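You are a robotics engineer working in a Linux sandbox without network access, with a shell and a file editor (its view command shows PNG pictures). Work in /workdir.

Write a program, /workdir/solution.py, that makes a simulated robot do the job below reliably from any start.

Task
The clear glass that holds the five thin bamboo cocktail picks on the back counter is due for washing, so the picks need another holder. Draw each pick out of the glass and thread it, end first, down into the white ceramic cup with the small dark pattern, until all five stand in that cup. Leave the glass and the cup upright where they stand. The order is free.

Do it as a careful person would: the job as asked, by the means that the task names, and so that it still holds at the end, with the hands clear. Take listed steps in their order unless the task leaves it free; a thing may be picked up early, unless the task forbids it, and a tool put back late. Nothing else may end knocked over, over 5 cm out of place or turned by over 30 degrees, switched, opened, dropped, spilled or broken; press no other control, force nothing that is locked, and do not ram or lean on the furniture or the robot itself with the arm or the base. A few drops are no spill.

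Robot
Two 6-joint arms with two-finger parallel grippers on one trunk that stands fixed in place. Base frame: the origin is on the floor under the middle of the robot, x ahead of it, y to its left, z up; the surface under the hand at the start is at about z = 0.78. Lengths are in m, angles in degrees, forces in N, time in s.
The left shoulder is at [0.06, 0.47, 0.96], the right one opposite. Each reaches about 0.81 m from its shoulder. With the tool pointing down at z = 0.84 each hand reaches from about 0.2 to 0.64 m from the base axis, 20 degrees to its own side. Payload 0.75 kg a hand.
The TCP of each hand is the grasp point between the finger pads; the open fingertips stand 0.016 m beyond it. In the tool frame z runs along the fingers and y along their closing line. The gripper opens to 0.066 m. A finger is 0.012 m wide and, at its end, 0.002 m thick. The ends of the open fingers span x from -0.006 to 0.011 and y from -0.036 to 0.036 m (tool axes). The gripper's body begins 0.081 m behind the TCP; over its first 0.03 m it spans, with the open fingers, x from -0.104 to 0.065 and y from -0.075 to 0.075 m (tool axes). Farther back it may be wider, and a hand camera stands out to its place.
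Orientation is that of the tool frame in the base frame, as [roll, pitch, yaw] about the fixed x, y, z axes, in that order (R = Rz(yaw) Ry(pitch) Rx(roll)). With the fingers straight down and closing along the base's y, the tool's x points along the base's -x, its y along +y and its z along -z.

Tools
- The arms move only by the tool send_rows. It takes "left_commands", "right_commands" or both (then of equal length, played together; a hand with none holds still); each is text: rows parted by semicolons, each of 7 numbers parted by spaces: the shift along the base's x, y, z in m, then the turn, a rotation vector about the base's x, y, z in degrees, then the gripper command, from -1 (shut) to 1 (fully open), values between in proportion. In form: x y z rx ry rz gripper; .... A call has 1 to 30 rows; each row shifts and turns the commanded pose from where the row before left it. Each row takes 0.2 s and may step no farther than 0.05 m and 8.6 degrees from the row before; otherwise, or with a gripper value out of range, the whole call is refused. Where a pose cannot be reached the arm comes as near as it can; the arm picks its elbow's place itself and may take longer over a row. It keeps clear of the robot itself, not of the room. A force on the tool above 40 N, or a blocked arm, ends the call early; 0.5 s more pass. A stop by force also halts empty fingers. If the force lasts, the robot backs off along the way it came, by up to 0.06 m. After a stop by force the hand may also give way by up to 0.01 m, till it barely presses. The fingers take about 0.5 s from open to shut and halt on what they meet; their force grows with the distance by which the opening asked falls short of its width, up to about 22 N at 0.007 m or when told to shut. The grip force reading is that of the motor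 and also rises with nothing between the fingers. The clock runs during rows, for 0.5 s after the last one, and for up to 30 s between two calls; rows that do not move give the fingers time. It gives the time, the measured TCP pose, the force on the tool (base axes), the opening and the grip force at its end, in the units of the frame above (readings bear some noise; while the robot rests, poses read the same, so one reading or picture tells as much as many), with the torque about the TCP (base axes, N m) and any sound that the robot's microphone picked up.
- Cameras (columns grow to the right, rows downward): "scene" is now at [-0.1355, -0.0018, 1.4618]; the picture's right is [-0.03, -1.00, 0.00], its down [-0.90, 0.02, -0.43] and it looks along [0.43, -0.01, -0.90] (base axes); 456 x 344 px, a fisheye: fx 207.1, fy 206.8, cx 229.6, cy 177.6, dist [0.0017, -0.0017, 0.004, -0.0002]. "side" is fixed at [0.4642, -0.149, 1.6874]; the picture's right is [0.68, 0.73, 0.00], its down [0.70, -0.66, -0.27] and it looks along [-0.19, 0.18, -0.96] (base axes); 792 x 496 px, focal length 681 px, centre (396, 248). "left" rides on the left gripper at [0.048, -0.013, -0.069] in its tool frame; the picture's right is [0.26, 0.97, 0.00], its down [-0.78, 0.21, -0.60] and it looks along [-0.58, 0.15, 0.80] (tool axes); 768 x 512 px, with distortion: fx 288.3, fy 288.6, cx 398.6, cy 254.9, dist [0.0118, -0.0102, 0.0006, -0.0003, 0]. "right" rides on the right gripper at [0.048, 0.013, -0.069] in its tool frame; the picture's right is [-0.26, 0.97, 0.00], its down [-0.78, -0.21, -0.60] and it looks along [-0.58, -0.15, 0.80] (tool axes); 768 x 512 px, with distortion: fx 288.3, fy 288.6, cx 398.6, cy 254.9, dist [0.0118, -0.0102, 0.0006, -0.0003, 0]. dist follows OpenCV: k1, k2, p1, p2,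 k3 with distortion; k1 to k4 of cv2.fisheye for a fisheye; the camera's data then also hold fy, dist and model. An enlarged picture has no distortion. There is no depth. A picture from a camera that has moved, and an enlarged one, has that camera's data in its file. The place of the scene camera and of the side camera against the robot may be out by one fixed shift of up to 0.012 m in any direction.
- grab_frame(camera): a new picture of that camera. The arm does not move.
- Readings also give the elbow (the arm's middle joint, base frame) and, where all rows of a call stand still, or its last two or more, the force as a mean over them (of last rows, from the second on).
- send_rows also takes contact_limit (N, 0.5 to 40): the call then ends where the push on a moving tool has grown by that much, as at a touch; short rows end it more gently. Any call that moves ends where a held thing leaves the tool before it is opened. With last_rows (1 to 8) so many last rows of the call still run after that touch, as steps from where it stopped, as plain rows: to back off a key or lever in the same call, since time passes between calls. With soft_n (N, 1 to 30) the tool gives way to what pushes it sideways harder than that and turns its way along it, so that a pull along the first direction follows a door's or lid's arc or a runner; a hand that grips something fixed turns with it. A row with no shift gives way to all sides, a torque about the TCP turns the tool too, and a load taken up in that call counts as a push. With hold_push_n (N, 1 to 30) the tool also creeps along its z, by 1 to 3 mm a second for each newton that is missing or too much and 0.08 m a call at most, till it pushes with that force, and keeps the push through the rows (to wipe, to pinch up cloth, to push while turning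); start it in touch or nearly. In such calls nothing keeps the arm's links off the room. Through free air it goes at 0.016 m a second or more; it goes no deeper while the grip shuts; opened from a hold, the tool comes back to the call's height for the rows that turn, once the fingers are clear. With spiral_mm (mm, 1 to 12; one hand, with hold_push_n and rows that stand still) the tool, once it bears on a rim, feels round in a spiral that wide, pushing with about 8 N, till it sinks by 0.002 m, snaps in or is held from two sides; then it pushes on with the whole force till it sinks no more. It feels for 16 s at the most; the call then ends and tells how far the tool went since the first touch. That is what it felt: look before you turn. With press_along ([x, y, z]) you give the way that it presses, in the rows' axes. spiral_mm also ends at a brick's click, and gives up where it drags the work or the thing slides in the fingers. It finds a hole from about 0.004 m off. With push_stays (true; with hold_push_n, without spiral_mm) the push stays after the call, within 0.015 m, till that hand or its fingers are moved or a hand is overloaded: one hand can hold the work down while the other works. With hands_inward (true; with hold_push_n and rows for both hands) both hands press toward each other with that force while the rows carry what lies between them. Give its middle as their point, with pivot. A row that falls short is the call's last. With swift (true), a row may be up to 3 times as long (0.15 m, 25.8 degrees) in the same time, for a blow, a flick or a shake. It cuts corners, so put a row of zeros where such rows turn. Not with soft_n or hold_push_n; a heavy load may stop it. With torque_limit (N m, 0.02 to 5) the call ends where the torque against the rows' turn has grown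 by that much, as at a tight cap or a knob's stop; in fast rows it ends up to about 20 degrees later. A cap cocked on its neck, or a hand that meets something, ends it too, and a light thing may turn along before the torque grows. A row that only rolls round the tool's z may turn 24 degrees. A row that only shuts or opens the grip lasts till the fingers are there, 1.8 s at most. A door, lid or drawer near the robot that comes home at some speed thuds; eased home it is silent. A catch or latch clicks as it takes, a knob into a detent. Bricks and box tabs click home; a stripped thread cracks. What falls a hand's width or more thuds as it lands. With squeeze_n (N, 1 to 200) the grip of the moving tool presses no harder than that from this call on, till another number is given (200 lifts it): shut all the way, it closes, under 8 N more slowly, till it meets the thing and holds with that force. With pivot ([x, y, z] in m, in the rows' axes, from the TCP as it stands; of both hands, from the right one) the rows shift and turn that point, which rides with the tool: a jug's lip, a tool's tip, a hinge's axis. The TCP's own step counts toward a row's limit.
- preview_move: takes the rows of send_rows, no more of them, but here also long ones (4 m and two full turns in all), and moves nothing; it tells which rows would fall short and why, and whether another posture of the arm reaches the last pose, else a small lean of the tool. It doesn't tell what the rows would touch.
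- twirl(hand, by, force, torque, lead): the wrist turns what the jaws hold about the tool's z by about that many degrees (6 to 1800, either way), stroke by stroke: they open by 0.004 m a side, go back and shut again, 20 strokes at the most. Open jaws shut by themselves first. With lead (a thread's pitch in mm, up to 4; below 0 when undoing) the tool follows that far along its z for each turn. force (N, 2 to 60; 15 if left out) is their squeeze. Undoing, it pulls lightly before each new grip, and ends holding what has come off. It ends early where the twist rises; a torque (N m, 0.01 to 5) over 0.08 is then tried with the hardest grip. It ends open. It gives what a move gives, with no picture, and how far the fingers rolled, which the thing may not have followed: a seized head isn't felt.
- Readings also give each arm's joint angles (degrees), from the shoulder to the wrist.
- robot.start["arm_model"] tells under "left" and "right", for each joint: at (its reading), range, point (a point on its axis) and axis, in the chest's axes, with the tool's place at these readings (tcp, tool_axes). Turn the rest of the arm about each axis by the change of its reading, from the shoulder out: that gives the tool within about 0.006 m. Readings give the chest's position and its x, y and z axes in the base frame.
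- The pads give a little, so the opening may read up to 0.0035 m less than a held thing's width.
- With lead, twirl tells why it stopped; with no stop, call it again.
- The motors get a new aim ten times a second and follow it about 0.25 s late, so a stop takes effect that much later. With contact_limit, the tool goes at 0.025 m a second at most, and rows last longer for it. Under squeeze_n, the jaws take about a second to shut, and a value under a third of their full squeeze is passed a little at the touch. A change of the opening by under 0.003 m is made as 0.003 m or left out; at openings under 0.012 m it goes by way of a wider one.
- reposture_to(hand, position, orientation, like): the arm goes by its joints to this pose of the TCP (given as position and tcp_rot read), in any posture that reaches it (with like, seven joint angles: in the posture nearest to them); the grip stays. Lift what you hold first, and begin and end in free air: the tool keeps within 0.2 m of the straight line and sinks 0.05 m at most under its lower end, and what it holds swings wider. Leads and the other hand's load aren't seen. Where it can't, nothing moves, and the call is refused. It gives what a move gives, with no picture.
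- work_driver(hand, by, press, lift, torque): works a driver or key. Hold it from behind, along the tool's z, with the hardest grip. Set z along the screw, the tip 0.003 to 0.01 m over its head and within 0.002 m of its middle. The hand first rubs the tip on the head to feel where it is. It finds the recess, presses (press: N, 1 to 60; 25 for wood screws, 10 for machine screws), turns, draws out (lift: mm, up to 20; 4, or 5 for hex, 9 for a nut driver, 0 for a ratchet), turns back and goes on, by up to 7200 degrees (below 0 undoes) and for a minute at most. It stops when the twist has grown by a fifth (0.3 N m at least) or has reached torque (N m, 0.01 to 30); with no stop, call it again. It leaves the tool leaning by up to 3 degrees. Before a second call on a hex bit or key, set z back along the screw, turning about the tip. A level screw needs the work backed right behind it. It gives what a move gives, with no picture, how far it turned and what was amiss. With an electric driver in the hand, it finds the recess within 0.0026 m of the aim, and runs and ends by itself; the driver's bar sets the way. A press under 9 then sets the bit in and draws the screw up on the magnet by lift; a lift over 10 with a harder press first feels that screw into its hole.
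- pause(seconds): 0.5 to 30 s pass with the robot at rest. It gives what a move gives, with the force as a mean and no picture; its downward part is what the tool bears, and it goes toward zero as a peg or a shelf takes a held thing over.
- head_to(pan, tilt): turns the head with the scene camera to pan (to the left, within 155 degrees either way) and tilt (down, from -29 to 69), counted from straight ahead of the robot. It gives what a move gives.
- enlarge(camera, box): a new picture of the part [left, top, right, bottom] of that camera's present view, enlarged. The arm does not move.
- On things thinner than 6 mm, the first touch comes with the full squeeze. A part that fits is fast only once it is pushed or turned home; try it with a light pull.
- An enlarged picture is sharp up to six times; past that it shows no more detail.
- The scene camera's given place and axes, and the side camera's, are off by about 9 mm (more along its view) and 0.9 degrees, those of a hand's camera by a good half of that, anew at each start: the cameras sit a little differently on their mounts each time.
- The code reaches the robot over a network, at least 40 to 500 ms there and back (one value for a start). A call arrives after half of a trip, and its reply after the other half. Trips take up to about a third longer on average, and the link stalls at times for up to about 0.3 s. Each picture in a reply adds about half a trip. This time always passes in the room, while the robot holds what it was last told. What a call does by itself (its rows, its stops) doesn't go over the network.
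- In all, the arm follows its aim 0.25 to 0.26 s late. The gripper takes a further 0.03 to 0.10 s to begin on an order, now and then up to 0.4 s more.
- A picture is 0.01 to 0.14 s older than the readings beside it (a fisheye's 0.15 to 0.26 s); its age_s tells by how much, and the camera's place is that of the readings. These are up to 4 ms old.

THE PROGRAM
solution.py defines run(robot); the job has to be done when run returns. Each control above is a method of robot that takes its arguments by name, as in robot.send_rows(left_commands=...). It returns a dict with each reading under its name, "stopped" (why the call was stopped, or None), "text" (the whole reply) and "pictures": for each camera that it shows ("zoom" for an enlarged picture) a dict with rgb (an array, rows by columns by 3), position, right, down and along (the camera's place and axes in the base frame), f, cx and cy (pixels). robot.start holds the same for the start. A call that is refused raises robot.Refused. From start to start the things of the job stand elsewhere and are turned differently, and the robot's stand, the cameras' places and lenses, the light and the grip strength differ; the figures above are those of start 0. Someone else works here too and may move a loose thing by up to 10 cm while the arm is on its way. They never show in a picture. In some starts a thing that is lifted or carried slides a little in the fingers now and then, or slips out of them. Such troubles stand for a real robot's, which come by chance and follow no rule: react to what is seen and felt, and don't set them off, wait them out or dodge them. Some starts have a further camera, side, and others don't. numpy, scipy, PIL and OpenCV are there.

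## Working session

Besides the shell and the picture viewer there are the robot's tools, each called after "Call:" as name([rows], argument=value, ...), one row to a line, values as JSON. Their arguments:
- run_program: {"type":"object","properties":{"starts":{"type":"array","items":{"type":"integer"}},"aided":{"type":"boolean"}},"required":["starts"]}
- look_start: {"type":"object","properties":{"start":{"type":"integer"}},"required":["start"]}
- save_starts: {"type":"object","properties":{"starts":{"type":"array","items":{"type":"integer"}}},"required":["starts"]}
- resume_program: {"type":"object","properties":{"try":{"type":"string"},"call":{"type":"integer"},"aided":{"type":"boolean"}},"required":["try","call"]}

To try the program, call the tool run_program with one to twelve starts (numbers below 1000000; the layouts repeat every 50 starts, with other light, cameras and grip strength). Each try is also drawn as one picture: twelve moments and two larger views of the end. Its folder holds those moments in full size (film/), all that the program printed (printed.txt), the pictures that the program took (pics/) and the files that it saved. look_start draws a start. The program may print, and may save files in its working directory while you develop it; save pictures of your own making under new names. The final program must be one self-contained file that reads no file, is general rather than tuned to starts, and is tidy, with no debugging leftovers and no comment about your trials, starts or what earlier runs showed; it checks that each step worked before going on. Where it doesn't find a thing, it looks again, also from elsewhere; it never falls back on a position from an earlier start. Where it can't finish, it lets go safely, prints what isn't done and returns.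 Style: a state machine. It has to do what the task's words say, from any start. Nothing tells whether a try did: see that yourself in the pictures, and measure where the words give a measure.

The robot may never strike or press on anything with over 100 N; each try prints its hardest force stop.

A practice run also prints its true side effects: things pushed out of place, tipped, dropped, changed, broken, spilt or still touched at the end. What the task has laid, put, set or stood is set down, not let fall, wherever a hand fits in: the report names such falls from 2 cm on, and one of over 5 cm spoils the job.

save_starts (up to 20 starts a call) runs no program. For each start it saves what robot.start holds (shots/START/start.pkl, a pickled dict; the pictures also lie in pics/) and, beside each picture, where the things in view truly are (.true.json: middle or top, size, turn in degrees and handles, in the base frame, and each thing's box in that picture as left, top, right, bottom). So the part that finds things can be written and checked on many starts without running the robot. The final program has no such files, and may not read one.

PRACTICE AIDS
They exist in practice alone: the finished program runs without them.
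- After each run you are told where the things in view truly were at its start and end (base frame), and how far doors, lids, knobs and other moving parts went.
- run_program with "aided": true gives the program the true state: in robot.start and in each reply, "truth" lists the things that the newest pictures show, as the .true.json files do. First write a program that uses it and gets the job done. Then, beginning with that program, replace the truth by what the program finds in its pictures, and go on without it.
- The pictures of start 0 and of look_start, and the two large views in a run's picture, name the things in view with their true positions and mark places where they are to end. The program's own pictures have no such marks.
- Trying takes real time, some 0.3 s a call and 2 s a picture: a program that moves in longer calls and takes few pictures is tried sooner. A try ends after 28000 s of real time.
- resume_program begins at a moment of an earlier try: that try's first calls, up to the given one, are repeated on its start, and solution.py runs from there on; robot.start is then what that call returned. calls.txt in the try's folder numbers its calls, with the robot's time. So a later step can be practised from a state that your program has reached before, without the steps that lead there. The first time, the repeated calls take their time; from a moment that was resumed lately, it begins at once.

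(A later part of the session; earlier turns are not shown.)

```bash
cd /workdir && ls && cat build.sh && cat src/a_head.py src/b_vision.py
```

```text
an.py
base1.py
build.sh
clean.py
exp1.py
exp2.py
exp3.py
exp4.py
explib.py
fing.pkl
kin.py
mont.py
pics
runs
shots
show.py
snap.py
solution.py
src
start0
summ.py
t1.py
t2.py
t3.py
t4.py
t5.py
t6.py
t7.py
t8.py
v
vis0.py
vis1.py
#!/bin/bash
cd /workdir; cat src/[a-e]_*.py > clean.py
if [ "$1" = final ]; then cp clean.py solution.py; else cat clean.py src/z_dev.py $1 > solution.py; fi
python3 -c "import ast;ast.parse(open('/workdir/solution.py').read())" && wc -l clean.py
"""Moves five bamboo picks from a clear glass into a white cup.

Every hand picture is first located against the counter's pattern as the head
camera sees it, because the joint readings alone are some degrees off. The picks
are then found as thin wooden bars that agree with all pictures at once.
"""
import cv2
import numpy as np
from scipy.optimize import least_squares
from scipy.spatial.transform import Rotation

UP = np.array([0.0, 0.0, 1.0])
PICKS = 5
COUNTER_Z = 0.78
FLOOR_Z = 0.788                 # inner bottom of the glass and of the cup
RIM_Z = 0.885                   # rim of both
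CUP_RADIUS, GLASS_RADIUS = 0.041, 0.036
LENGTH, WIDTH, THICKNESS = 0.14, 0.007, 0.003
FINGER_END = 0.016              # along the tool's z
PAD = np.array([0.004, 0.0, 0.004])     # middle of the pads in the tool frame


# ---------------------------------------------------------------- geometry

def norm(v):
    return np.linalg.norm(v, axis=-1)


def unit(v):
    return v / (norm(v)[..., None] + 1e-12)


def flat(v):
    return v * np.array([1.0, 1.0, 0.0])


def turn(vector):
    return Rotation.from_rotvec(vector).as_matrix()


def turn_of(matrix):
    return Rotation.from_matrix(matrix).as_rotvec()


def difference(pose, start):
    """The shift and the rotation vector that lead from the start to the pose."""
    return np.r_[pose[0] - start[0], turn_of(pose[1] @ start[1].T)]


def shifted(pose, change):
    return pose[0] + change[:3], turn(change[3:]) @ pose[1]


def subdivide(path, metres, degrees):
    """Poses along the path, no farther apart than given, without its first one."""
    poses = []
    for start, end in zip(path, path[1:]):
        change = difference(end, start)
        count = int(max(norm(change[:3]) / metres, np.degrees(norm(change[3:])) / degrees)) + 1
        poses += [shifted(start, change * k / count) for k in range(1, count + 1)]
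    return poses


def solve(slopes, error):
    return np.linalg.solve(slopes.T @ slopes + 1e-5 * np.eye(6), slopes.T @ error)


def circle(centre, radius, count=36):
    a = np.linspace(0, 2 * np.pi, count, endpoint=False)
    return centre + radius * np.column_stack([np.cos(a), np.sin(a), 0 * a])


def lattice(*axes):
    """All combinations of the values along the axes, as an array of points."""
    return np.stack(np.meshgrid(*axes, indexing="ij"), -1)


class Pick:
    """A flat bar: its lower end, its direction and the direction of its width."""

    def __init__(self, foot, axis, wide=(1.0, 0.3, 0.1)):
        self.foot, self.axis = foot, unit(axis)
        self.thin = unit(np.cross(self.axis, wide))
        self.wide = np.cross(self.thin, self.axis)
        self.top = foot + LENGTH * self.axis

    def points(self, count=29):
        return np.linspace(self.foot, self.top, count)

    def corners(self):
        steps = lattice([0, LENGTH], [-WIDTH / 2, WIDTH / 2], [-THICKNESS / 2, THICKNESS / 2])
        return self.foot + steps.reshape(-1, 3) @ [self.axis, self.wide, self.thin]

    def at_height(self, z):
        return self.foot + self.axis * (z - self.foot[2]) / max(self.axis[2], 0.1)

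    def carried_by(self, pose):
        """This pick, given in the tool frame, in the base frame."""
        return Pick(pose[0] + pose[1] @ self.foot, pose[1] @ self.axis, pose[1] @ self.wide)

    def seen_from(self, pose):
        """This pick in the tool frame."""
        return self.carried_by((-pose[1].T @ pose[0], pose[1].T))

    def varied(self, x):
        """The pick with its foot shifted, its top shifted across it, and rolled."""
        axis = self.top + x[3] * self.wide + x[4] * self.thin - self.foot - x[:3]
        return Pick(self.foot + x[:3], axis, np.cos(x[5]) * self.wide + np.sin(x[5]) * self.thin)


# ---------------------------------------------------------------- pictures

def blur(image, sigma):
    return cv2.GaussianBlur(image, (0, 0), sigma)


def grow(mask, pixels):
    kernel = cv2.getStructuringElement(cv2.MORPH_ELLIPSE, (2 * pixels + 1, 2 * pixels + 1))
    return cv2.dilate(mask.astype(np.uint8), kernel) > 0


class View:
    """A picture without distortion, with its camera's place and axes."""

    def __init__(self, picture):
        self.focal = np.array([picture["f"], picture.get("fy", picture["f"])])
        self.centre = np.array([picture["cx"], picture["cy"]])
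        self.place = np.array(picture["position"], float)
        self.axes = turn(turn_of(np.column_stack([picture[k] for k in ("right", "down", "along")])))
        rgb = picture["rgb"]
        if "dist" in picture:
            lens = np.vstack([np.column_stack([np.diag(self.focal), self.centre]), UP])
            rgb = cv2.undistort(rgb, lens, np.array(picture["dist"], float))
        rgb = rgb.astype(np.float32)
        r, g, b = cv2.split(blur(rgb, 0.7))
        orange = np.minimum((g - b) / (g + b + 20), 3 * (r - g) / (r + g + 20))
        self.wood = orange - 0.185 - 0.4 * np.median(orange)
        self.light = np.log(rgb.mean(2) + 8)
        self.white = np.log(b + 8)
        self.hidden = np.zeros(self.wood.shape, bool)

    def nudge(self, change):
        self.axes, self.place = turn(change[:3]) @ self.axes, self.place + change[3:]

    def project(self, points):
        local = (points - self.place) @ self.axes
        return local[..., :2] / np.maximum(local[..., 2:], 1e-3) * self.focal + self.centre

    def rays(self, pixels):
        local = np.column_stack([(pixels - self.centre) / self.focal, np.ones(len(pixels))])
        return unit(local @ self.axes.T)

    def sample(self, image, points):
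        """The image's values at a two-dimensional array of points; 0 outside it."""
        pixels = self.project(points).astype(np.float32)
        return cv2.remap(image.astype(np.float32), pixels, None, cv2.INTER_LINEAR)

    def cover(self, points):
        """The mask of the pixels inside the points' outline."""
        pixels = np.clip(self.project(points), -4000, 4000).round().astype(np.int32)
        mask = np.zeros(self.wood.shape, np.uint8)
        return cv2.fillConvexPoly(mask, cv2.convexHull(pixels), 1) > 0


class Counter:
    """The counter's pattern seen from above; it tells where a hand camera truly is."""

    CELL, PATCH = 0.00125, 16
    GRID = lattice(np.arange(0.15, 0.8, CELL), np.arange(-0.36, 0.34, CELL), [COUNTER_Z])[:, :, 0]

    def __init__(self, head_view):
        self.pattern, self.seen = self.from_above(head_view)

    def from_above(self, view):
        light = view.sample(view.light, self.GRID)
        fine = blur(light, 0.8) - blur(light, 4)
        fine /= np.sqrt(blur(fine * fine, 4)) + 0.02
        ray = self.GRID - view.place
        sharp = norm(ray) ** 2 / -ray[..., 2] / view.focal[0] < 0.0035
        seen = sharp & (view.sample(~view.hidden, self.GRID) > 0.9)
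        return fine * seen, seen

    def matches(self, view, reach):
        """Places of patches in the view, their offsets in the pattern, and their likeness."""
        pattern, seen = self.from_above(view)
        h, r = self.PATCH, int(reach / self.CELL)
        whole = ~grow(~(seen & self.seen), h - 2)
        padded = np.pad(self.pattern, r)
        found = []
        for i, j in 12 * np.argwhere(whole[:-2 * h:12, :-2 * h:12] & whole[h:-h:12, h:-h:12]):
            patch = pattern[i:i + 2 * h + 1, j:j + 2 * h + 1]
            area = padded[i:i + 2 * (h + r) + 1, j:j + 2 * (h + r) + 1]
            likeness = cv2.matchTemplate(area, patch, cv2.TM_CCORR_NORMED)
            _, best, _, (b, a) = cv2.minMaxLoc(likeness)
            if best > 0.3 and 0 < a < 2 * r and 0 < b < 2 * r:
                before, after = likeness[[a - 1, a], [b, b - 1]], likeness[[a + 1, a], [b, b + 1]]
                peak = [a, b] + (after - before) / (2 * (2 * best - after - before) + 1e-9)
                found.append([*self.GRID[i + h, j + h], *(peak - r) * self.CELL, best])
        found = np.reshape(found, (-1, 6))
        return found[:, :3], found[:, 3:5], found[:, 5]

    @staticmethod
    def slopes(view, places):
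        """How the places slide over the counter as the view's camera turns and shifts."""
        ray = places - view.place
        slide = np.eye(3)[:2] - (ray[:, :2] / ray[:, 2:])[:, :, None] * UP
        return np.concatenate([np.cross(ray[:, None], slide), slide], 2)

    def shift(self, view, reach, tolerance, spread):
        """Moves the view's camera as most patches ask for; gives the weight of those that agree."""
        places, offsets, likeness = self.matches(view, reach)
        if len(places) < 20:
            return 0.0
        weight = np.maximum(norm(places - view.place) / 0.25, 1)[:, None] ** -1.5 / tolerance
        scale = spread * np.repeat([0.05, 0.012], 3)
        slope, wanted = self.slopes(view, places) * scale * weight[..., None], offsets * weight
        squares = 4 * np.einsum("nij,nik->njk", slope, slope)
        pulls = 4 * np.einsum("nij,ni->nj", slope, wanted)
        odds = (likeness - 0.25) ** 2
        trios = np.random.default_rng(0).choice(len(places), (800, 3), p=odds / odds.sum())
        guesses = np.linalg.solve(squares[trios].sum(1) + np.eye(6), pulls[trios].sum(1)[..., None])[..., 0]
        agreement = np.exp(-norm(np.einsum("nij,mj->mni", slope, guesses) - wanted) ** 2)
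        x = guesses[np.argmax(agreement @ likeness - 0.5 * norm(guesses) ** 2)]
        for _ in range(6):
            agreement = np.exp(-norm(slope @ x - wanted) ** 2)
            x = np.linalg.solve(np.tensordot(agreement, squares, 1) + np.eye(6), agreement @ pulls)
        view.nudge(x * scale)
        return agreement.sum() * agreement.mean()

    def locate(self, view, reach):
        """Corrects the view's camera; gives how well the pattern then fits."""
        self.shift(view, reach, 0.0035, reach / 0.05)
        self.shift(view, 0.012, 0.002, 0.4)
        return self.shift(view, 0.005, 0.001, 0.4)

    def level(self, head, views):
        """Corrects the head camera's own tilt from located hand views."""
        scale = np.r_[np.tile(np.repeat([0.05, 0.02], 3), len(views)), np.repeat([0.01, 0.005], 3)]
        slope, wanted = [], []
        for k, view in enumerate(views):
            places, offsets, _ = self.matches(view, 0.005)
            rows = np.zeros((len(places), 2, len(scale)))
            rows[..., 6 * k:6 * k + 6], rows[..., -6:] = self.slopes(view, places), -self.slopes(head, places)
            slope.append(rows.reshape(-1, len(scale)) * scale / 0.0005)
            wanted.append(offsets.ravel() / 0.0005)
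        slope, wanted = np.vstack(slope + [np.eye(len(scale))]), np.concatenate(wanted + [0 * scale])
        x = least_squares(lambda x: slope @ x - wanted, 0 * scale, jac=lambda x: slope.copy(), loss="cauchy").x
        for view, change in zip(views + [head], (x * scale).reshape(-1, 6)):
            view.nudge(change)
        self.pattern, self.seen = self.from_above(head)


def finger_edges(width, side):
    """Outer edge, end and inner edge of a finger in the tool frame, each as two points."""
    front, back = np.array([0.0095, 0.0012, FINGER_END]), np.array([-0.0003, 0.0, FINGER_END])
    edges = [[front + [0.0062, 0.0126, -0.03], front], [front * [1, 0, 1], back], [back, back + [-0.0045, 0, -0.03]]]
    return (np.array(edges) + [0, width / 2, 0]) * [1, side, 1]


def find_mount(views, width, place, axes):
    """The camera's place in the tool frame at which the dark fingers' outlines fit the pictures."""
    view = View.__new__(View)
    view.focal, view.centre, view.place, view.axes = views[0].focal, views[0].centre, place, axes
    light = blur(np.mean([v.light for v in views], 0), 1.0)
    points, outward = [], []
    for side in (-1, 1):
        for (a, b), count in zip(finger_edges(width, side), (24, 12, 20)):
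            along = unit(view.project(b) - view.project(a))
            points += list(np.linspace(a, b, count))
            outward += [side * np.array([-along[1], along[0]])] * count
    best = np.zeros(3)
    for step, count in ((0.001, 15), (0.0003, 5)):
        span = step * np.arange(-count, count + 1)
        shifts = best + lattice(span, span, span).reshape(-1, 3)
        pixels = view.project(np.array(points) - shifts[:, None])
        outside, inside = (cv2.remap(light, (pixels + gap * np.array(outward)).astype(np.float32), None, cv2.INTER_LINEAR)
                           for gap in (2, -2))
        fit = np.tanh((outside - inside) / 0.4).mean(1)
        best = shifts[fit.argmax()]
    return place + best, fit.max()


# ---------------------------------------------------------------- the cup and the picks

AREA_X, AREA_Y, AREA_CELL = (0.14, 0.68), (-0.28, 0.28), 0.00125
AREA = lattice(np.arange(*AREA_X, AREA_CELL), np.arange(*AREA_Y, AREA_CELL), [0.0])[:, :, 0]


def find_cup(view):
    """The middle of the cup's rim, a thin white ring over a bright body, or None."""
    span = AREA_CELL * np.arange(-40, 41)
    radius = norm(lattice(span, span))

    def mean_over(height, inner, outer):
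        ring = ((radius >= inner) & (radius < outer)).astype(np.float32)
        return cv2.filter2D(view.sample(view.white, AREA + height * UP), -1, ring / ring.sum())

    rim = mean_over(RIM_Z, 0.0365, 0.0405)
    ring = np.minimum(rim - mean_over(RIM_Z, 0.029, 0.034), rim - mean_over(RIM_Z, 0.043, 0.048))
    score = ring + 0.5 * (mean_over(RIM_Z - 0.06, 0, 0.03) - np.median(view.white))
    i, j = np.unravel_index(score.argmax(), score.shape)
    return AREA[i, j] + RIM_Z * UP if ring[i, j] > 0.12 and score[i, j] > 0.45 else None


def votes(view, cup):
    """Per pixel 1 for wood, -2 for none, and 0 where fingers, cup or glare may hide it."""
    body = np.vstack([circle(cup, CUP_RADIUS), circle(flat(cup) + COUNTER_Z * UP, CUP_RADIUS)])
    glare = grow(view.white > np.median(view.white) + 0.8, 1)
    doubt = view.hidden | view.cover(body) | glare
    return np.where(grow(view.wood > 0, 2), 1.0, np.where(doubt, 0.0, -2.0)).astype(np.float32)


def breadth(pick, view):
    """The direction across the pick as the view sees it, and half the pick's breadth that way."""
    across = unit(np.cross(pick.axis, pick.foot - view.place))
    return across, WIDTH / 2 * abs(across @ pick.wide) + THICKNESS / 2 * abs(across @ pick.thin)


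def side_points(pick, others, view, reach):
    """Where the wood ends on either side of the pick, unless another pick ends there."""
    across, half = breadth(pick, view)
    sides = np.repeat([-1, 1], 24)
    middles = np.tile(pick.points(26)[1:-1], (2, 1))
    offsets = half + np.linspace(-reach, reach, 21)
    lines = middles[:, None] + (sides[:, None] * offsets)[..., None] * across
    wood = view.sample(view.wood, lines)
    ends = (wood[:, :-1] > 0) & (wood[:, 1:] < 0) & (view.sample(view.hidden, lines)[:, 1:] == 0)
    row = np.nonzero(ends.any(1))[0]
    k = (ends[row] / (1 + np.abs(np.arange(20) - 9.5))).argmax(1)
    share = (wood[row, k] / (wood[row, k] - wood[row, k + 1]))[:, None]
    points, sides = lines[row, k] * (1 - share) + lines[row, k + 1] * share, sides[row]
    for other in others:
        same_way = sides * np.sign(breadth(other, view)[0] @ across)
        mine = np.abs(overhang(pick, view, points, sides)) < np.abs(overhang(other, view, points, same_way))
        pixels, (foot, top) = view.project(points), view.project(np.array([other.foot, other.top]))
        mine |= ((pixels - foot) @ (top - foot) < 0) | ((pixels - top) @ (top - foot) > 0)
        points, sides = points[mine], sides[mine]
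    return points, sides


def overhang(pick, view, points, sides):
    """How many pixels the points seem to lie outside the given sides of the pick."""
    across, half = breadth(pick, view)
    rays, to_foot = unit(points - view.place), pick.foot - view.place
    onward = np.cross(across, pick.axis)
    return (sides * (rays @ across) - half * (rays @ onward) / (to_foot @ onward)) * view.focal[0] - 0.2


def fit_pick(pick, others, views, reaches=(0.003, 0.0015), foot_spread=(0.02, 0.02, 0.0001)):
    """The pick laid onto the wooden edges beside it."""
    spread = np.array([*foot_spread, 0.02, 0.02, 10.0])
    for reach in reaches:
        edges = [side_points(pick, others, view, reach) for view in views]

        def misfit(x):
            varied = pick.varied(x * spread)
            return np.concatenate([x] + [overhang(varied, view, *edge) for view, edge in zip(views, edges)])

        fits = [least_squares(misfit, np.r_[np.zeros(5), roll], loss="cauchy", f_scale=300 * reach, max_nfev=8)
                for roll in ((0, 0.08, 0.16, 0.24) if reach > 0.002 else (0,))]
        pick = pick.varied(min(fits, key=lambda fit: fit.cost).x * spread)
    return pick


def fit_picks(picks, views):
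    picks = list(picks)
    for k in 2 * list(range(len(picks))):
        picks[k] = fit_pick(picks[k], picks[:k] + picks[k + 1:], views)
    return picks


def standing_lines(views, ballots):
    """Feet and directions of lines from a vessel's bottom to above its rim that look wooden."""
    heights = np.linspace(FLOOR_Z + 0.02, RIM_Z + 0.012, 10)
    volume = np.array([sum(v.sample(b, AREA + z * UP) for v, b in zip(views, ballots)) for z in heights])
    tops = 2 * np.argwhere(volume[-1, ::2, ::2] >= 1.5)
    tops = tops[np.argsort(-volume[-1][tuple(tops.T)])[:400]]
    span = np.arange(-70, 71, 2)
    steps = lattice(span, span).reshape(-1, 2)
    steps = steps[norm(steps) <= 70]
    share = (heights[-1] - heights) / (heights[-1] - FLOOR_Z)
    paths = np.round(steps[:, None] * share[:, None]).astype(int) + 70
    volume = np.pad(volume, ((0, 0), (70, 70), (70, 70)), constant_values=-9)
    feet, axes = [], []
    for i, j in tops:
        score = volume[np.arange(len(heights)), i + paths[..., 0], j + paths[..., 1]].mean(1)
        for k in np.argsort(-score)[:25]:
            foot = AREA[i, j] + [*(AREA_CELL * steps[k]), FLOOR_Z]
            feet.append(foot)
            axes.append(AREA[i, j] + heights[-1] * UP - foot)
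    return np.reshape(feet, (-1, 3)), unit(np.reshape(axes, (-1, 3)))


def find_picks(views, cup):
    """The standing picks: lines are taken one by one for as long as they explain more wood."""
    ballots = [votes(view, cup) for view in views]
    feet, axes = standing_lines(views, ballots)
    if not len(feet):
        return []
    lines = feet[:, None] + axes[:, None] * np.linspace(0.02, LENGTH - 0.004, 24)[:, None]
    against = sum(np.minimum(v.sample(b, lines), 0) for v, b in zip(views, ballots)).mean(1)

    def new_wood(points, known):
        share = []
        for view in views:
            wood = view.wood > 0
            for pick in known:
                wood &= ~grow(view.cover(pick.corners()), 2)
            share.append(view.sample(wood, points).mean(1))
        return np.sum(share, 0)

    picks = []
    for _ in range(PICKS + 2):
        gain = new_wood(lines, picks) + against
        best = gain.argmax()
        if gain[best] < 0.3:
            break
        picks.append(fit_pick(Pick(feet[best], axes[best]), [], views))
        against[best] = -9
    picks = fit_picks(picks, views)
    while picks:
        own = [new_wood(p.points()[None, 4:], [q for q in picks if q is not p])[0] for p in picks]
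        if min(own) > 0.3 and len(picks) <= PICKS:
            break
        picks.pop(int(np.argmin(own)))
    return picks


def support(pick, view, cup):
    """The shares of the pick's length for which and against which the view speaks."""
    ballot = view.sample(votes(view, cup), pick.points()[None, 3:-1])
    return (ballot > 0.5).mean(), (ballot < -0.5).mean()


def find_held(expected, pose, others, views, cup):
    """The pick in the fingers, which may have turned or slid since it was taken, or None."""
    place, axes = pose
    pad = place + axes @ PAD
    pinch = expected.foot + expected.axis * ((pad - expected.foot) @ expected.axis)
    options = lattice(np.arange(-40, 41) * 0.015, np.arange(-6, 7) * 0.012,
                      np.arange(-3, 4) * 0.002, np.arange(-2, 3) * 0.001).reshape(-1, 4)
    swing, lean, along, across = options.T[..., None]
    forward = np.cross(axes[:, 1], expected.axis)
    downward = unit(-expected.axis + np.tan(swing) * forward + lean * axes[:, 1])
    starts = pinch + along * forward + across * axes[:, 1]
    lines = starts[:, None] + downward[:, None] * np.linspace(0.02, 0.115, 14)[:, None]
    score = -0.1 * norm(options / [0.3, 0.07, 0.006, 0.003])
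    for view in views:
        ballot = votes(view, cup)
        for other in others:
            ballot[(ballot > 0) & grow(view.cover(other.corners()), 2)] = 0.3
        score += view.sample(ballot, lines.reshape(81, -1, 3)).reshape(len(options), -1).mean(1)
    best = score.argmax()
    if score[best] < 0.2:
        return None
    pick = Pick(starts[best] + downward[best] * norm(pinch - expected.foot), -downward[best], expected.wide)
    pick = fit_pick(pick, others, views, (0.002, 0.0015))
    slides = np.arange(-0.04, 0.025, 0.001)
    fit = -np.abs(slides) * 0.2
    for view in views:
        area = np.where(view.hidden, 0, np.sign(view.wood)) * (norm(pick.foot - view.place) / view.focal[0]) ** 2
        for k, slide in enumerate(slides):
            slid = Pick(pick.foot - slide * pick.axis, pick.axis, pick.wide)
            fit[k] += area[view.cover(np.vstack([slid.corners()[:4], pick.corners()[4:]]))].sum() / THICKNESS
    return Pick(pick.foot - slides[fit.argmax()] * pick.axis, pick.axis, pick.wide)
```

```bash
cd /workdir && cat src/c_arm.py src/d_plan.py
```

```text
# ---------------------------------------------------------------- the arms

def tool_axes(closing, line, angle):
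    """Tool axes that close across a line, with the fingers at an angle to its downward way."""
    along = np.sin(angle)[..., None] * np.cross(closing, line) - np.cos(angle)[..., None] * line
    return np.stack([np.cross(closing, along), closing + 0 * along, along], -1)


class Arm:
    """Moves one arm. A pose is (place, axes) of the TCP, as the cameras see it."""

    JOINTS = [0, 1, 3, 4, 5, 6]
    FRICTION_LAG = np.radians([0.14, 0.98, 0.58, 0.05, 0.15, 0.15])
    WRIST, REACH = 0.2, 0.585           # TCP to wrist, and the farthest wrist from the shoulder

    def __init__(self, robot, hand):
        self.robot, self.hand = robot, hand
        model, chest = robot.start["arm_model"][hand], np.array(robot.start["chest position"])
        self.zero = np.radians(model["at"])[self.JOINTS]
        self.pivots = np.array(model["point"])[self.JOINTS] + chest
        self.hinges = unit(np.array(model["axis"])[self.JOINTS])
        self.tool = np.array(model["tcp"]) + chest, turn(turn_of(np.transpose(model["tool_axes"])))
        self.shoulder = self.pivots[1]
        self.take(robot.start)
        self.aim, self.opening = self.reading, self.width
        self.sag, self.way = np.zeros(6), np.zeros(6)
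        self.offset, self.twist = np.zeros(3), np.eye(3)    # from the reading to the true pose
        view, (place, axes) = View(robot.start["pictures"][hand]), self.reading
        self.camera = axes.T @ (view.place - place), axes.T @ view.axes

    def take(self, reply):
        axes = Rotation.from_euler("xyz", reply[self.hand + "_tcp_rot"], degrees=True).as_matrix()
        self.reading = np.array(reply[self.hand + "_position"]), axes
        self.angles = np.radians(reply[self.hand + "_joint angles"])[self.JOINTS]
        self.width = reply[self.hand + "_width"]

    @property
    def pose(self):
        return self.reading[0] + self.offset, self.twist @ self.reading[1]

    def set_camera(self, view):
        """Puts the view's camera where the arm believes it, and masks the fingers in it."""
        place, axes = self.pose
        view.place, view.axes = place + axes @ self.camera[0], axes @ self.camera[1]
        view.hidden = self.fingers_in(view)

    def learn_from(self, view):
        """Takes the true pose of the tool from a located view of its camera."""
        axes = view.axes @ self.camera[1].T
        self.offset = view.place - axes @ self.camera[0] - self.reading[0]
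        self.twist = axes @ self.reading[1].T

    def fingers_in(self, view):
        place, axes = self.pose
        mask = False
        for side in (-1, 1):
            (outer, front), _, (back, inner) = finger_edges(self.width, side)
            roots = [front + 2.2 * (outer - front), back + 2.2 * (inner - back)]
            points = np.array([front, back, *roots, roots[0] + [0, 0.08 * side, 0]])
            mask = mask | view.cover(place + points @ axes.T)
        return grow(mask, 4)

    def heading(self, point):
        return unit(flat(point - self.shoulder))

    def pose_at(self, place, lean, yaw=0.0):
        """The pose whose fingers lean away from the shoulder, with the camera beneath."""
        closing = turn(np.radians(yaw) * UP) @ np.cross(UP, self.heading(place))
        return self.within_reach(place, tool_axes(closing, UP, np.radians(lean)), place)

    def stretch(self, place, axes):
        return norm(place - self.offset - self.WRIST * axes[..., 2] @ self.twist - self.shoulder)

    def within_reach(self, place, axes, pivot):
        """The pose, pitched about the pivot by as much as the arm's length asks for."""
        hinge = np.cross(self.heading(place), UP)
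        for angle in np.radians(np.arange(45)):
            pitch = turn(angle * hinge)
            pose = pivot + pitch @ (place - pivot), pitch @ axes
            if self.stretch(*pose) < self.REACH:
                break
        return pose

    def forward(self, angles):
        """The tool's pose at these joint angles, and how it changes with them."""
        axes, shift, hinges, pivots = np.eye(3), np.zeros(3), [], []
        for hinge, pivot, step in zip(self.hinges, self.pivots, turn(self.hinges * (angles - self.zero)[:, None])):
            hinges.append(axes @ hinge)
            pivots.append(axes @ pivot + shift)
            axes, shift = axes @ step, shift + axes @ (pivot - step @ pivot)
        place = axes @ self.tool[0] + shift
        return (place, axes @ self.tool[1]), np.hstack([np.cross(hinges, place - pivots), hinges]).T

    def inverse(self, pose, angles):
        for _ in range(12):
            reached, slopes = self.forward(angles)
            error = difference(pose, reached)
            if np.abs(error).max() < 1e-5:
                break
            angles = angles + np.clip(solve(slopes, error), -0.3, 0.3)
        return angles, slopes

    def send(self, steps):
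        """Plays the steps as rows; false if the robot stopped early."""
        grip = np.clip(self.opening / 0.033 - 1, -1, 1)
        for k in range(0, len(steps), 30):
            rows = [" ".join("%.5f" % v for v in (*step[:3], *np.degrees(step[3:]), grip)) for step in steps[k:k + 30]]
            reply = self.robot.send_rows(**{self.hand + "_commands": "; ".join(rows)})
            self.take(reply)
            if reply["stopped"]:
                self.aim, self.way = self.reading, np.zeros(6)
                return False
        return True

    def grip(self, opening):
        self.opening = opening
        self.send([np.zeros(6)] * 3)

    def move(self, *path, step=0.04):
        """Goes through the poses, aiming ahead of friction and sag; true if it got there."""
        path = [(place - self.offset, self.twist.T @ axes) for place, axes in path]
        angles = turned_at = self.inverse(self.reading, self.angles)[0]
        steps = []
        for pose in subdivide([self.reading, *path], step, 6.0):
            angles, slopes = self.inverse(pose, angles)
            moves = np.abs(angles - turned_at) > np.radians(0.12)
            self.way = np.where(moves, np.sign(angles - turned_at), self.way)
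            turned_at = np.where(moves, angles, turned_at)
            lead = slopes @ (self.FRICTION_LAG * self.way - self.sag)
            for aim in subdivide([self.aim, shifted(pose, lead)], 0.049, 8.4):
                steps.append(difference(aim, self.aim))
                self.aim = aim
        if not self.send(steps + [np.zeros(6)]):
            return False
        miss = difference(self.reading, path[-1])
        if norm(miss[:3]) > 0.018:
            return False
        lag = solve(self.inverse(self.reading, self.angles)[1], difference(self.reading, self.aim))
        self.sag += 0.6 * np.clip(lag + self.FRICTION_LAG * self.way - self.sag, -0.03, 0.03)
        return True


# ---------------------------------------------------------------- planning

GRASP_OPENING, RELEASE_OPENING = 0.018, 0.014
TRAVEL_Z = 0.946                # what travels stays above the picks' tops


def clearance(places, axes, points, opening):
    """The least distance from the gripper, with the gap between its fingers, to points and counter."""
    x, y, z = np.moveaxis((points - places[:, None]) @ axes, -1, 0)
    back = np.maximum(FINGER_END - z, 0)
    fingers = np.max([z - FINGER_END, x - 0.010 - 0.2 * back, -x - 0.001 - 0.15 * back,
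                      0.92 * (np.abs(y) - opening / 2 - 0.002 - 0.42 * back)], 0)
    body = np.max([z + 0.081, x - 0.065, -x - 0.104, np.abs(y) - 0.075], 0)
    camera = np.sqrt((x - 0.055) ** 2 + np.maximum(np.abs(y) - 0.013, 0) ** 2 + (z + 0.078) ** 2) - 0.028
    gaps = np.min([fingers, body - 0.005, camera - 0.003], 0).min(1)
    return np.minimum(gaps, underside(places, axes) - COUNTER_Z - 0.005)


def underside(places, axes):
    """The height of the lowest corner of the gripper's body."""
    corners = lattice([-0.104, 0.075], [-0.075, 0.075], [-0.078]).reshape(-1, 3)
    return places[:, 2] + (axes[:, 2] @ corners.T).min(1)


def obstacles(picks, cup, glass):
    """Points on the picks and on the walls of both vessels."""
    walls = [circle(centre - depth * UP, radius - taper * depth, 24)
             for centre, radius, taper in ((cup, CUP_RADIUS - 0.002, 0), (glass, GLASS_RADIUS - 0.002, 0.08))
             for depth in (0.002, 0.035, 0.07)]
    return np.vstack(walls + [pick.points(36)[12:] for pick in picks])


def crowding(gap):
    """The cost of a small or missing gap."""
    return np.maximum(0.009 - gap, 0) * 700 + np.maximum(0.003 - gap, 0) * 3000


def awkwardness(arm, places, axes):
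    """The cost of a stretched arm, of a hand turned out of the arm's plane, and of a low one."""
    stretch = arm.stretch(places, axes)
    yaw = np.degrees(np.arccos(np.clip((axes[..., 1] * np.cross(UP, arm.heading(places))).sum(-1), -1, 1)))
    unfit = (stretch > arm.REACH) | (yaw > 140)
    low = np.clip(0.93 - underside(places, axes), 0, 0.03)
    return np.maximum(stretch - 0.565, 0) * 100 + np.minimum(yaw / 30, (yaw / 30) ** 2) + low * 200 + 1000 * unfit


def grasp_pose(pick, axes, depth):
    """The pose with the pick between the pads, drawn slightly off the rim that it leans on."""
    closing = unit(axes[..., 1] - (axes[..., 1] @ pick.axis)[..., None] * pick.axis)
    axes = turn(np.cross(axes[..., 1], closing)) @ axes
    inward = closing * (closing @ -unit(flat(pick.axis)))[..., None] * 0.002
    return pick.top - np.multiply.outer(depth, pick.axis) + inward - axes @ PAD, axes


def plan_grasp(arm, pick, others, cup, glass):
    """The cheapest way for the arm to take the pick: cost, tool axes and depth below its top."""
    spin, angle, depth = lattice(np.radians(np.arange(0, 360, 10)), np.radians(np.arange(5, 60, 4)),
                                 [0.014, 0.009, 0.004]).reshape(-1, 3).T
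    closing = np.outer(np.cos(spin), pick.thin) + np.outer(np.sin(spin), pick.wide)
    places, axes = grasp_pose(pick, tool_axes(closing, pick.axis, angle), depth)
    needed = 4 + np.degrees(np.arcsin(np.clip((norm(flat(cup - arm.shoulder)) - 0.565) / arm.WRIST, 0, 1)))
    cost = awkwardness(arm, places, axes) + (0.014 - depth) * 500
    cost += np.abs(np.degrees(angle) - max(needed, 18)) / 8 + max(needed - 25, 0) / 4
    cost += 2 * np.sin(2 * spin) ** 2 + 3 * np.sin(spin) ** 2
    best = np.argsort(cost)[:400]
    cost[best] += crowding(clearance(places[best], axes[best], obstacles(others, cup, glass), GRASP_OPENING))
    best = best[cost[best].argmin()]
    return cost[best], axes[best], depth[best]


def drawing_path(arm, pick):
    """Poses that take the held pick off the rim and straight out of the glass."""
    place, axes = arm.pose
    first = 0.025 * pick.axis - 0.007 * unit(flat(pick.axis))
    onward = UP + flat(pick.axis) * (0.6 if pick.axis[2] < 0.96 else -0.2)
    path = []
    for rise in np.linspace(0, TRAVEL_Z - pick.foot[2] - first[2], 6):
        lifted = Pick(pick.foot + first + rise * onward, pick.axis)
        path.append(arm.within_reach(place + first + rise * onward, axes, gate(lifted)))
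    return path


def gate(pick):
    """Where the pick passes the rims' height, or its foot once that is higher."""
    return pick.at_height(max(RIM_Z, pick.foot[2]))


def plan_threading(arm, held, others, cup, glass):
    """The pose in which the held pick stands in the cup, clear of the others, leaning outward."""
    rng = np.random.default_rng(0)
    count = 2500
    bearing, scatter = rng.uniform(0, 2 * np.pi, count), rng.normal(0, 0.008, (count, 3))
    outward = np.column_stack([np.cos(bearing), np.sin(bearing), np.zeros(count)])
    radius = rng.uniform(0.008, 0.023, (count, 1))
    feet = flat(cup + 0.3 * radius * outward + scatter) + (FLOOR_Z + 0.004) * UP
    lines = unit(cup + radius * outward - feet)
    closing = unit(np.cross(lines, turn(rng.uniform(-1, 1, (count, 1)) * UP) @ arm.heading(cup)))
    gripped = unit(np.array([0, 1, 0]) - held.axis[1] * held.axis)
    axes = tool_axes(closing, lines, np.zeros(count)) @ tool_axes(gripped, held.axis, np.zeros(())).T
    places = feet - axes @ held.foot
    cost = awkwardness(arm, places, axes) + (0.023 - radius[:, 0]) * 150
    cost += norm(flat(feet - cup) - 0.008 * outward) * 100 + 1000 * (norm(flat(feet - cup)) > 0.02)
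    for other in others:
        apart = other.points()[:, None] - feet
        gaps = norm(np.cross(apart, lines))
        cost += crowding(gaps[3:].min(0) - 0.003) * 0.5 + np.maximum(0.05 - gaps[-1], 0) * 60
    best = np.argsort(cost)[:400]
    cost[best] += crowding(clearance(places[best], axes[best], obstacles(others, cup, glass), RELEASE_OPENING) - 0.003)
    best = best[cost[best].argmin()]
    return places[best], axes[best]


def threading_path(arm, held, goal):
    """Poses that lead the held pick's foot from above the cup along its own line to the goal."""
    stood = held.carried_by(goal)
    path = []
    for z in np.linspace(TRAVEL_Z, stood.foot[2], 7):
        foot = stood.at_height(z)
        path.append(arm.within_reach(goal[0] + foot - stood.foot, goal[1], gate(Pick(foot, stood.axis))))
    return path
```

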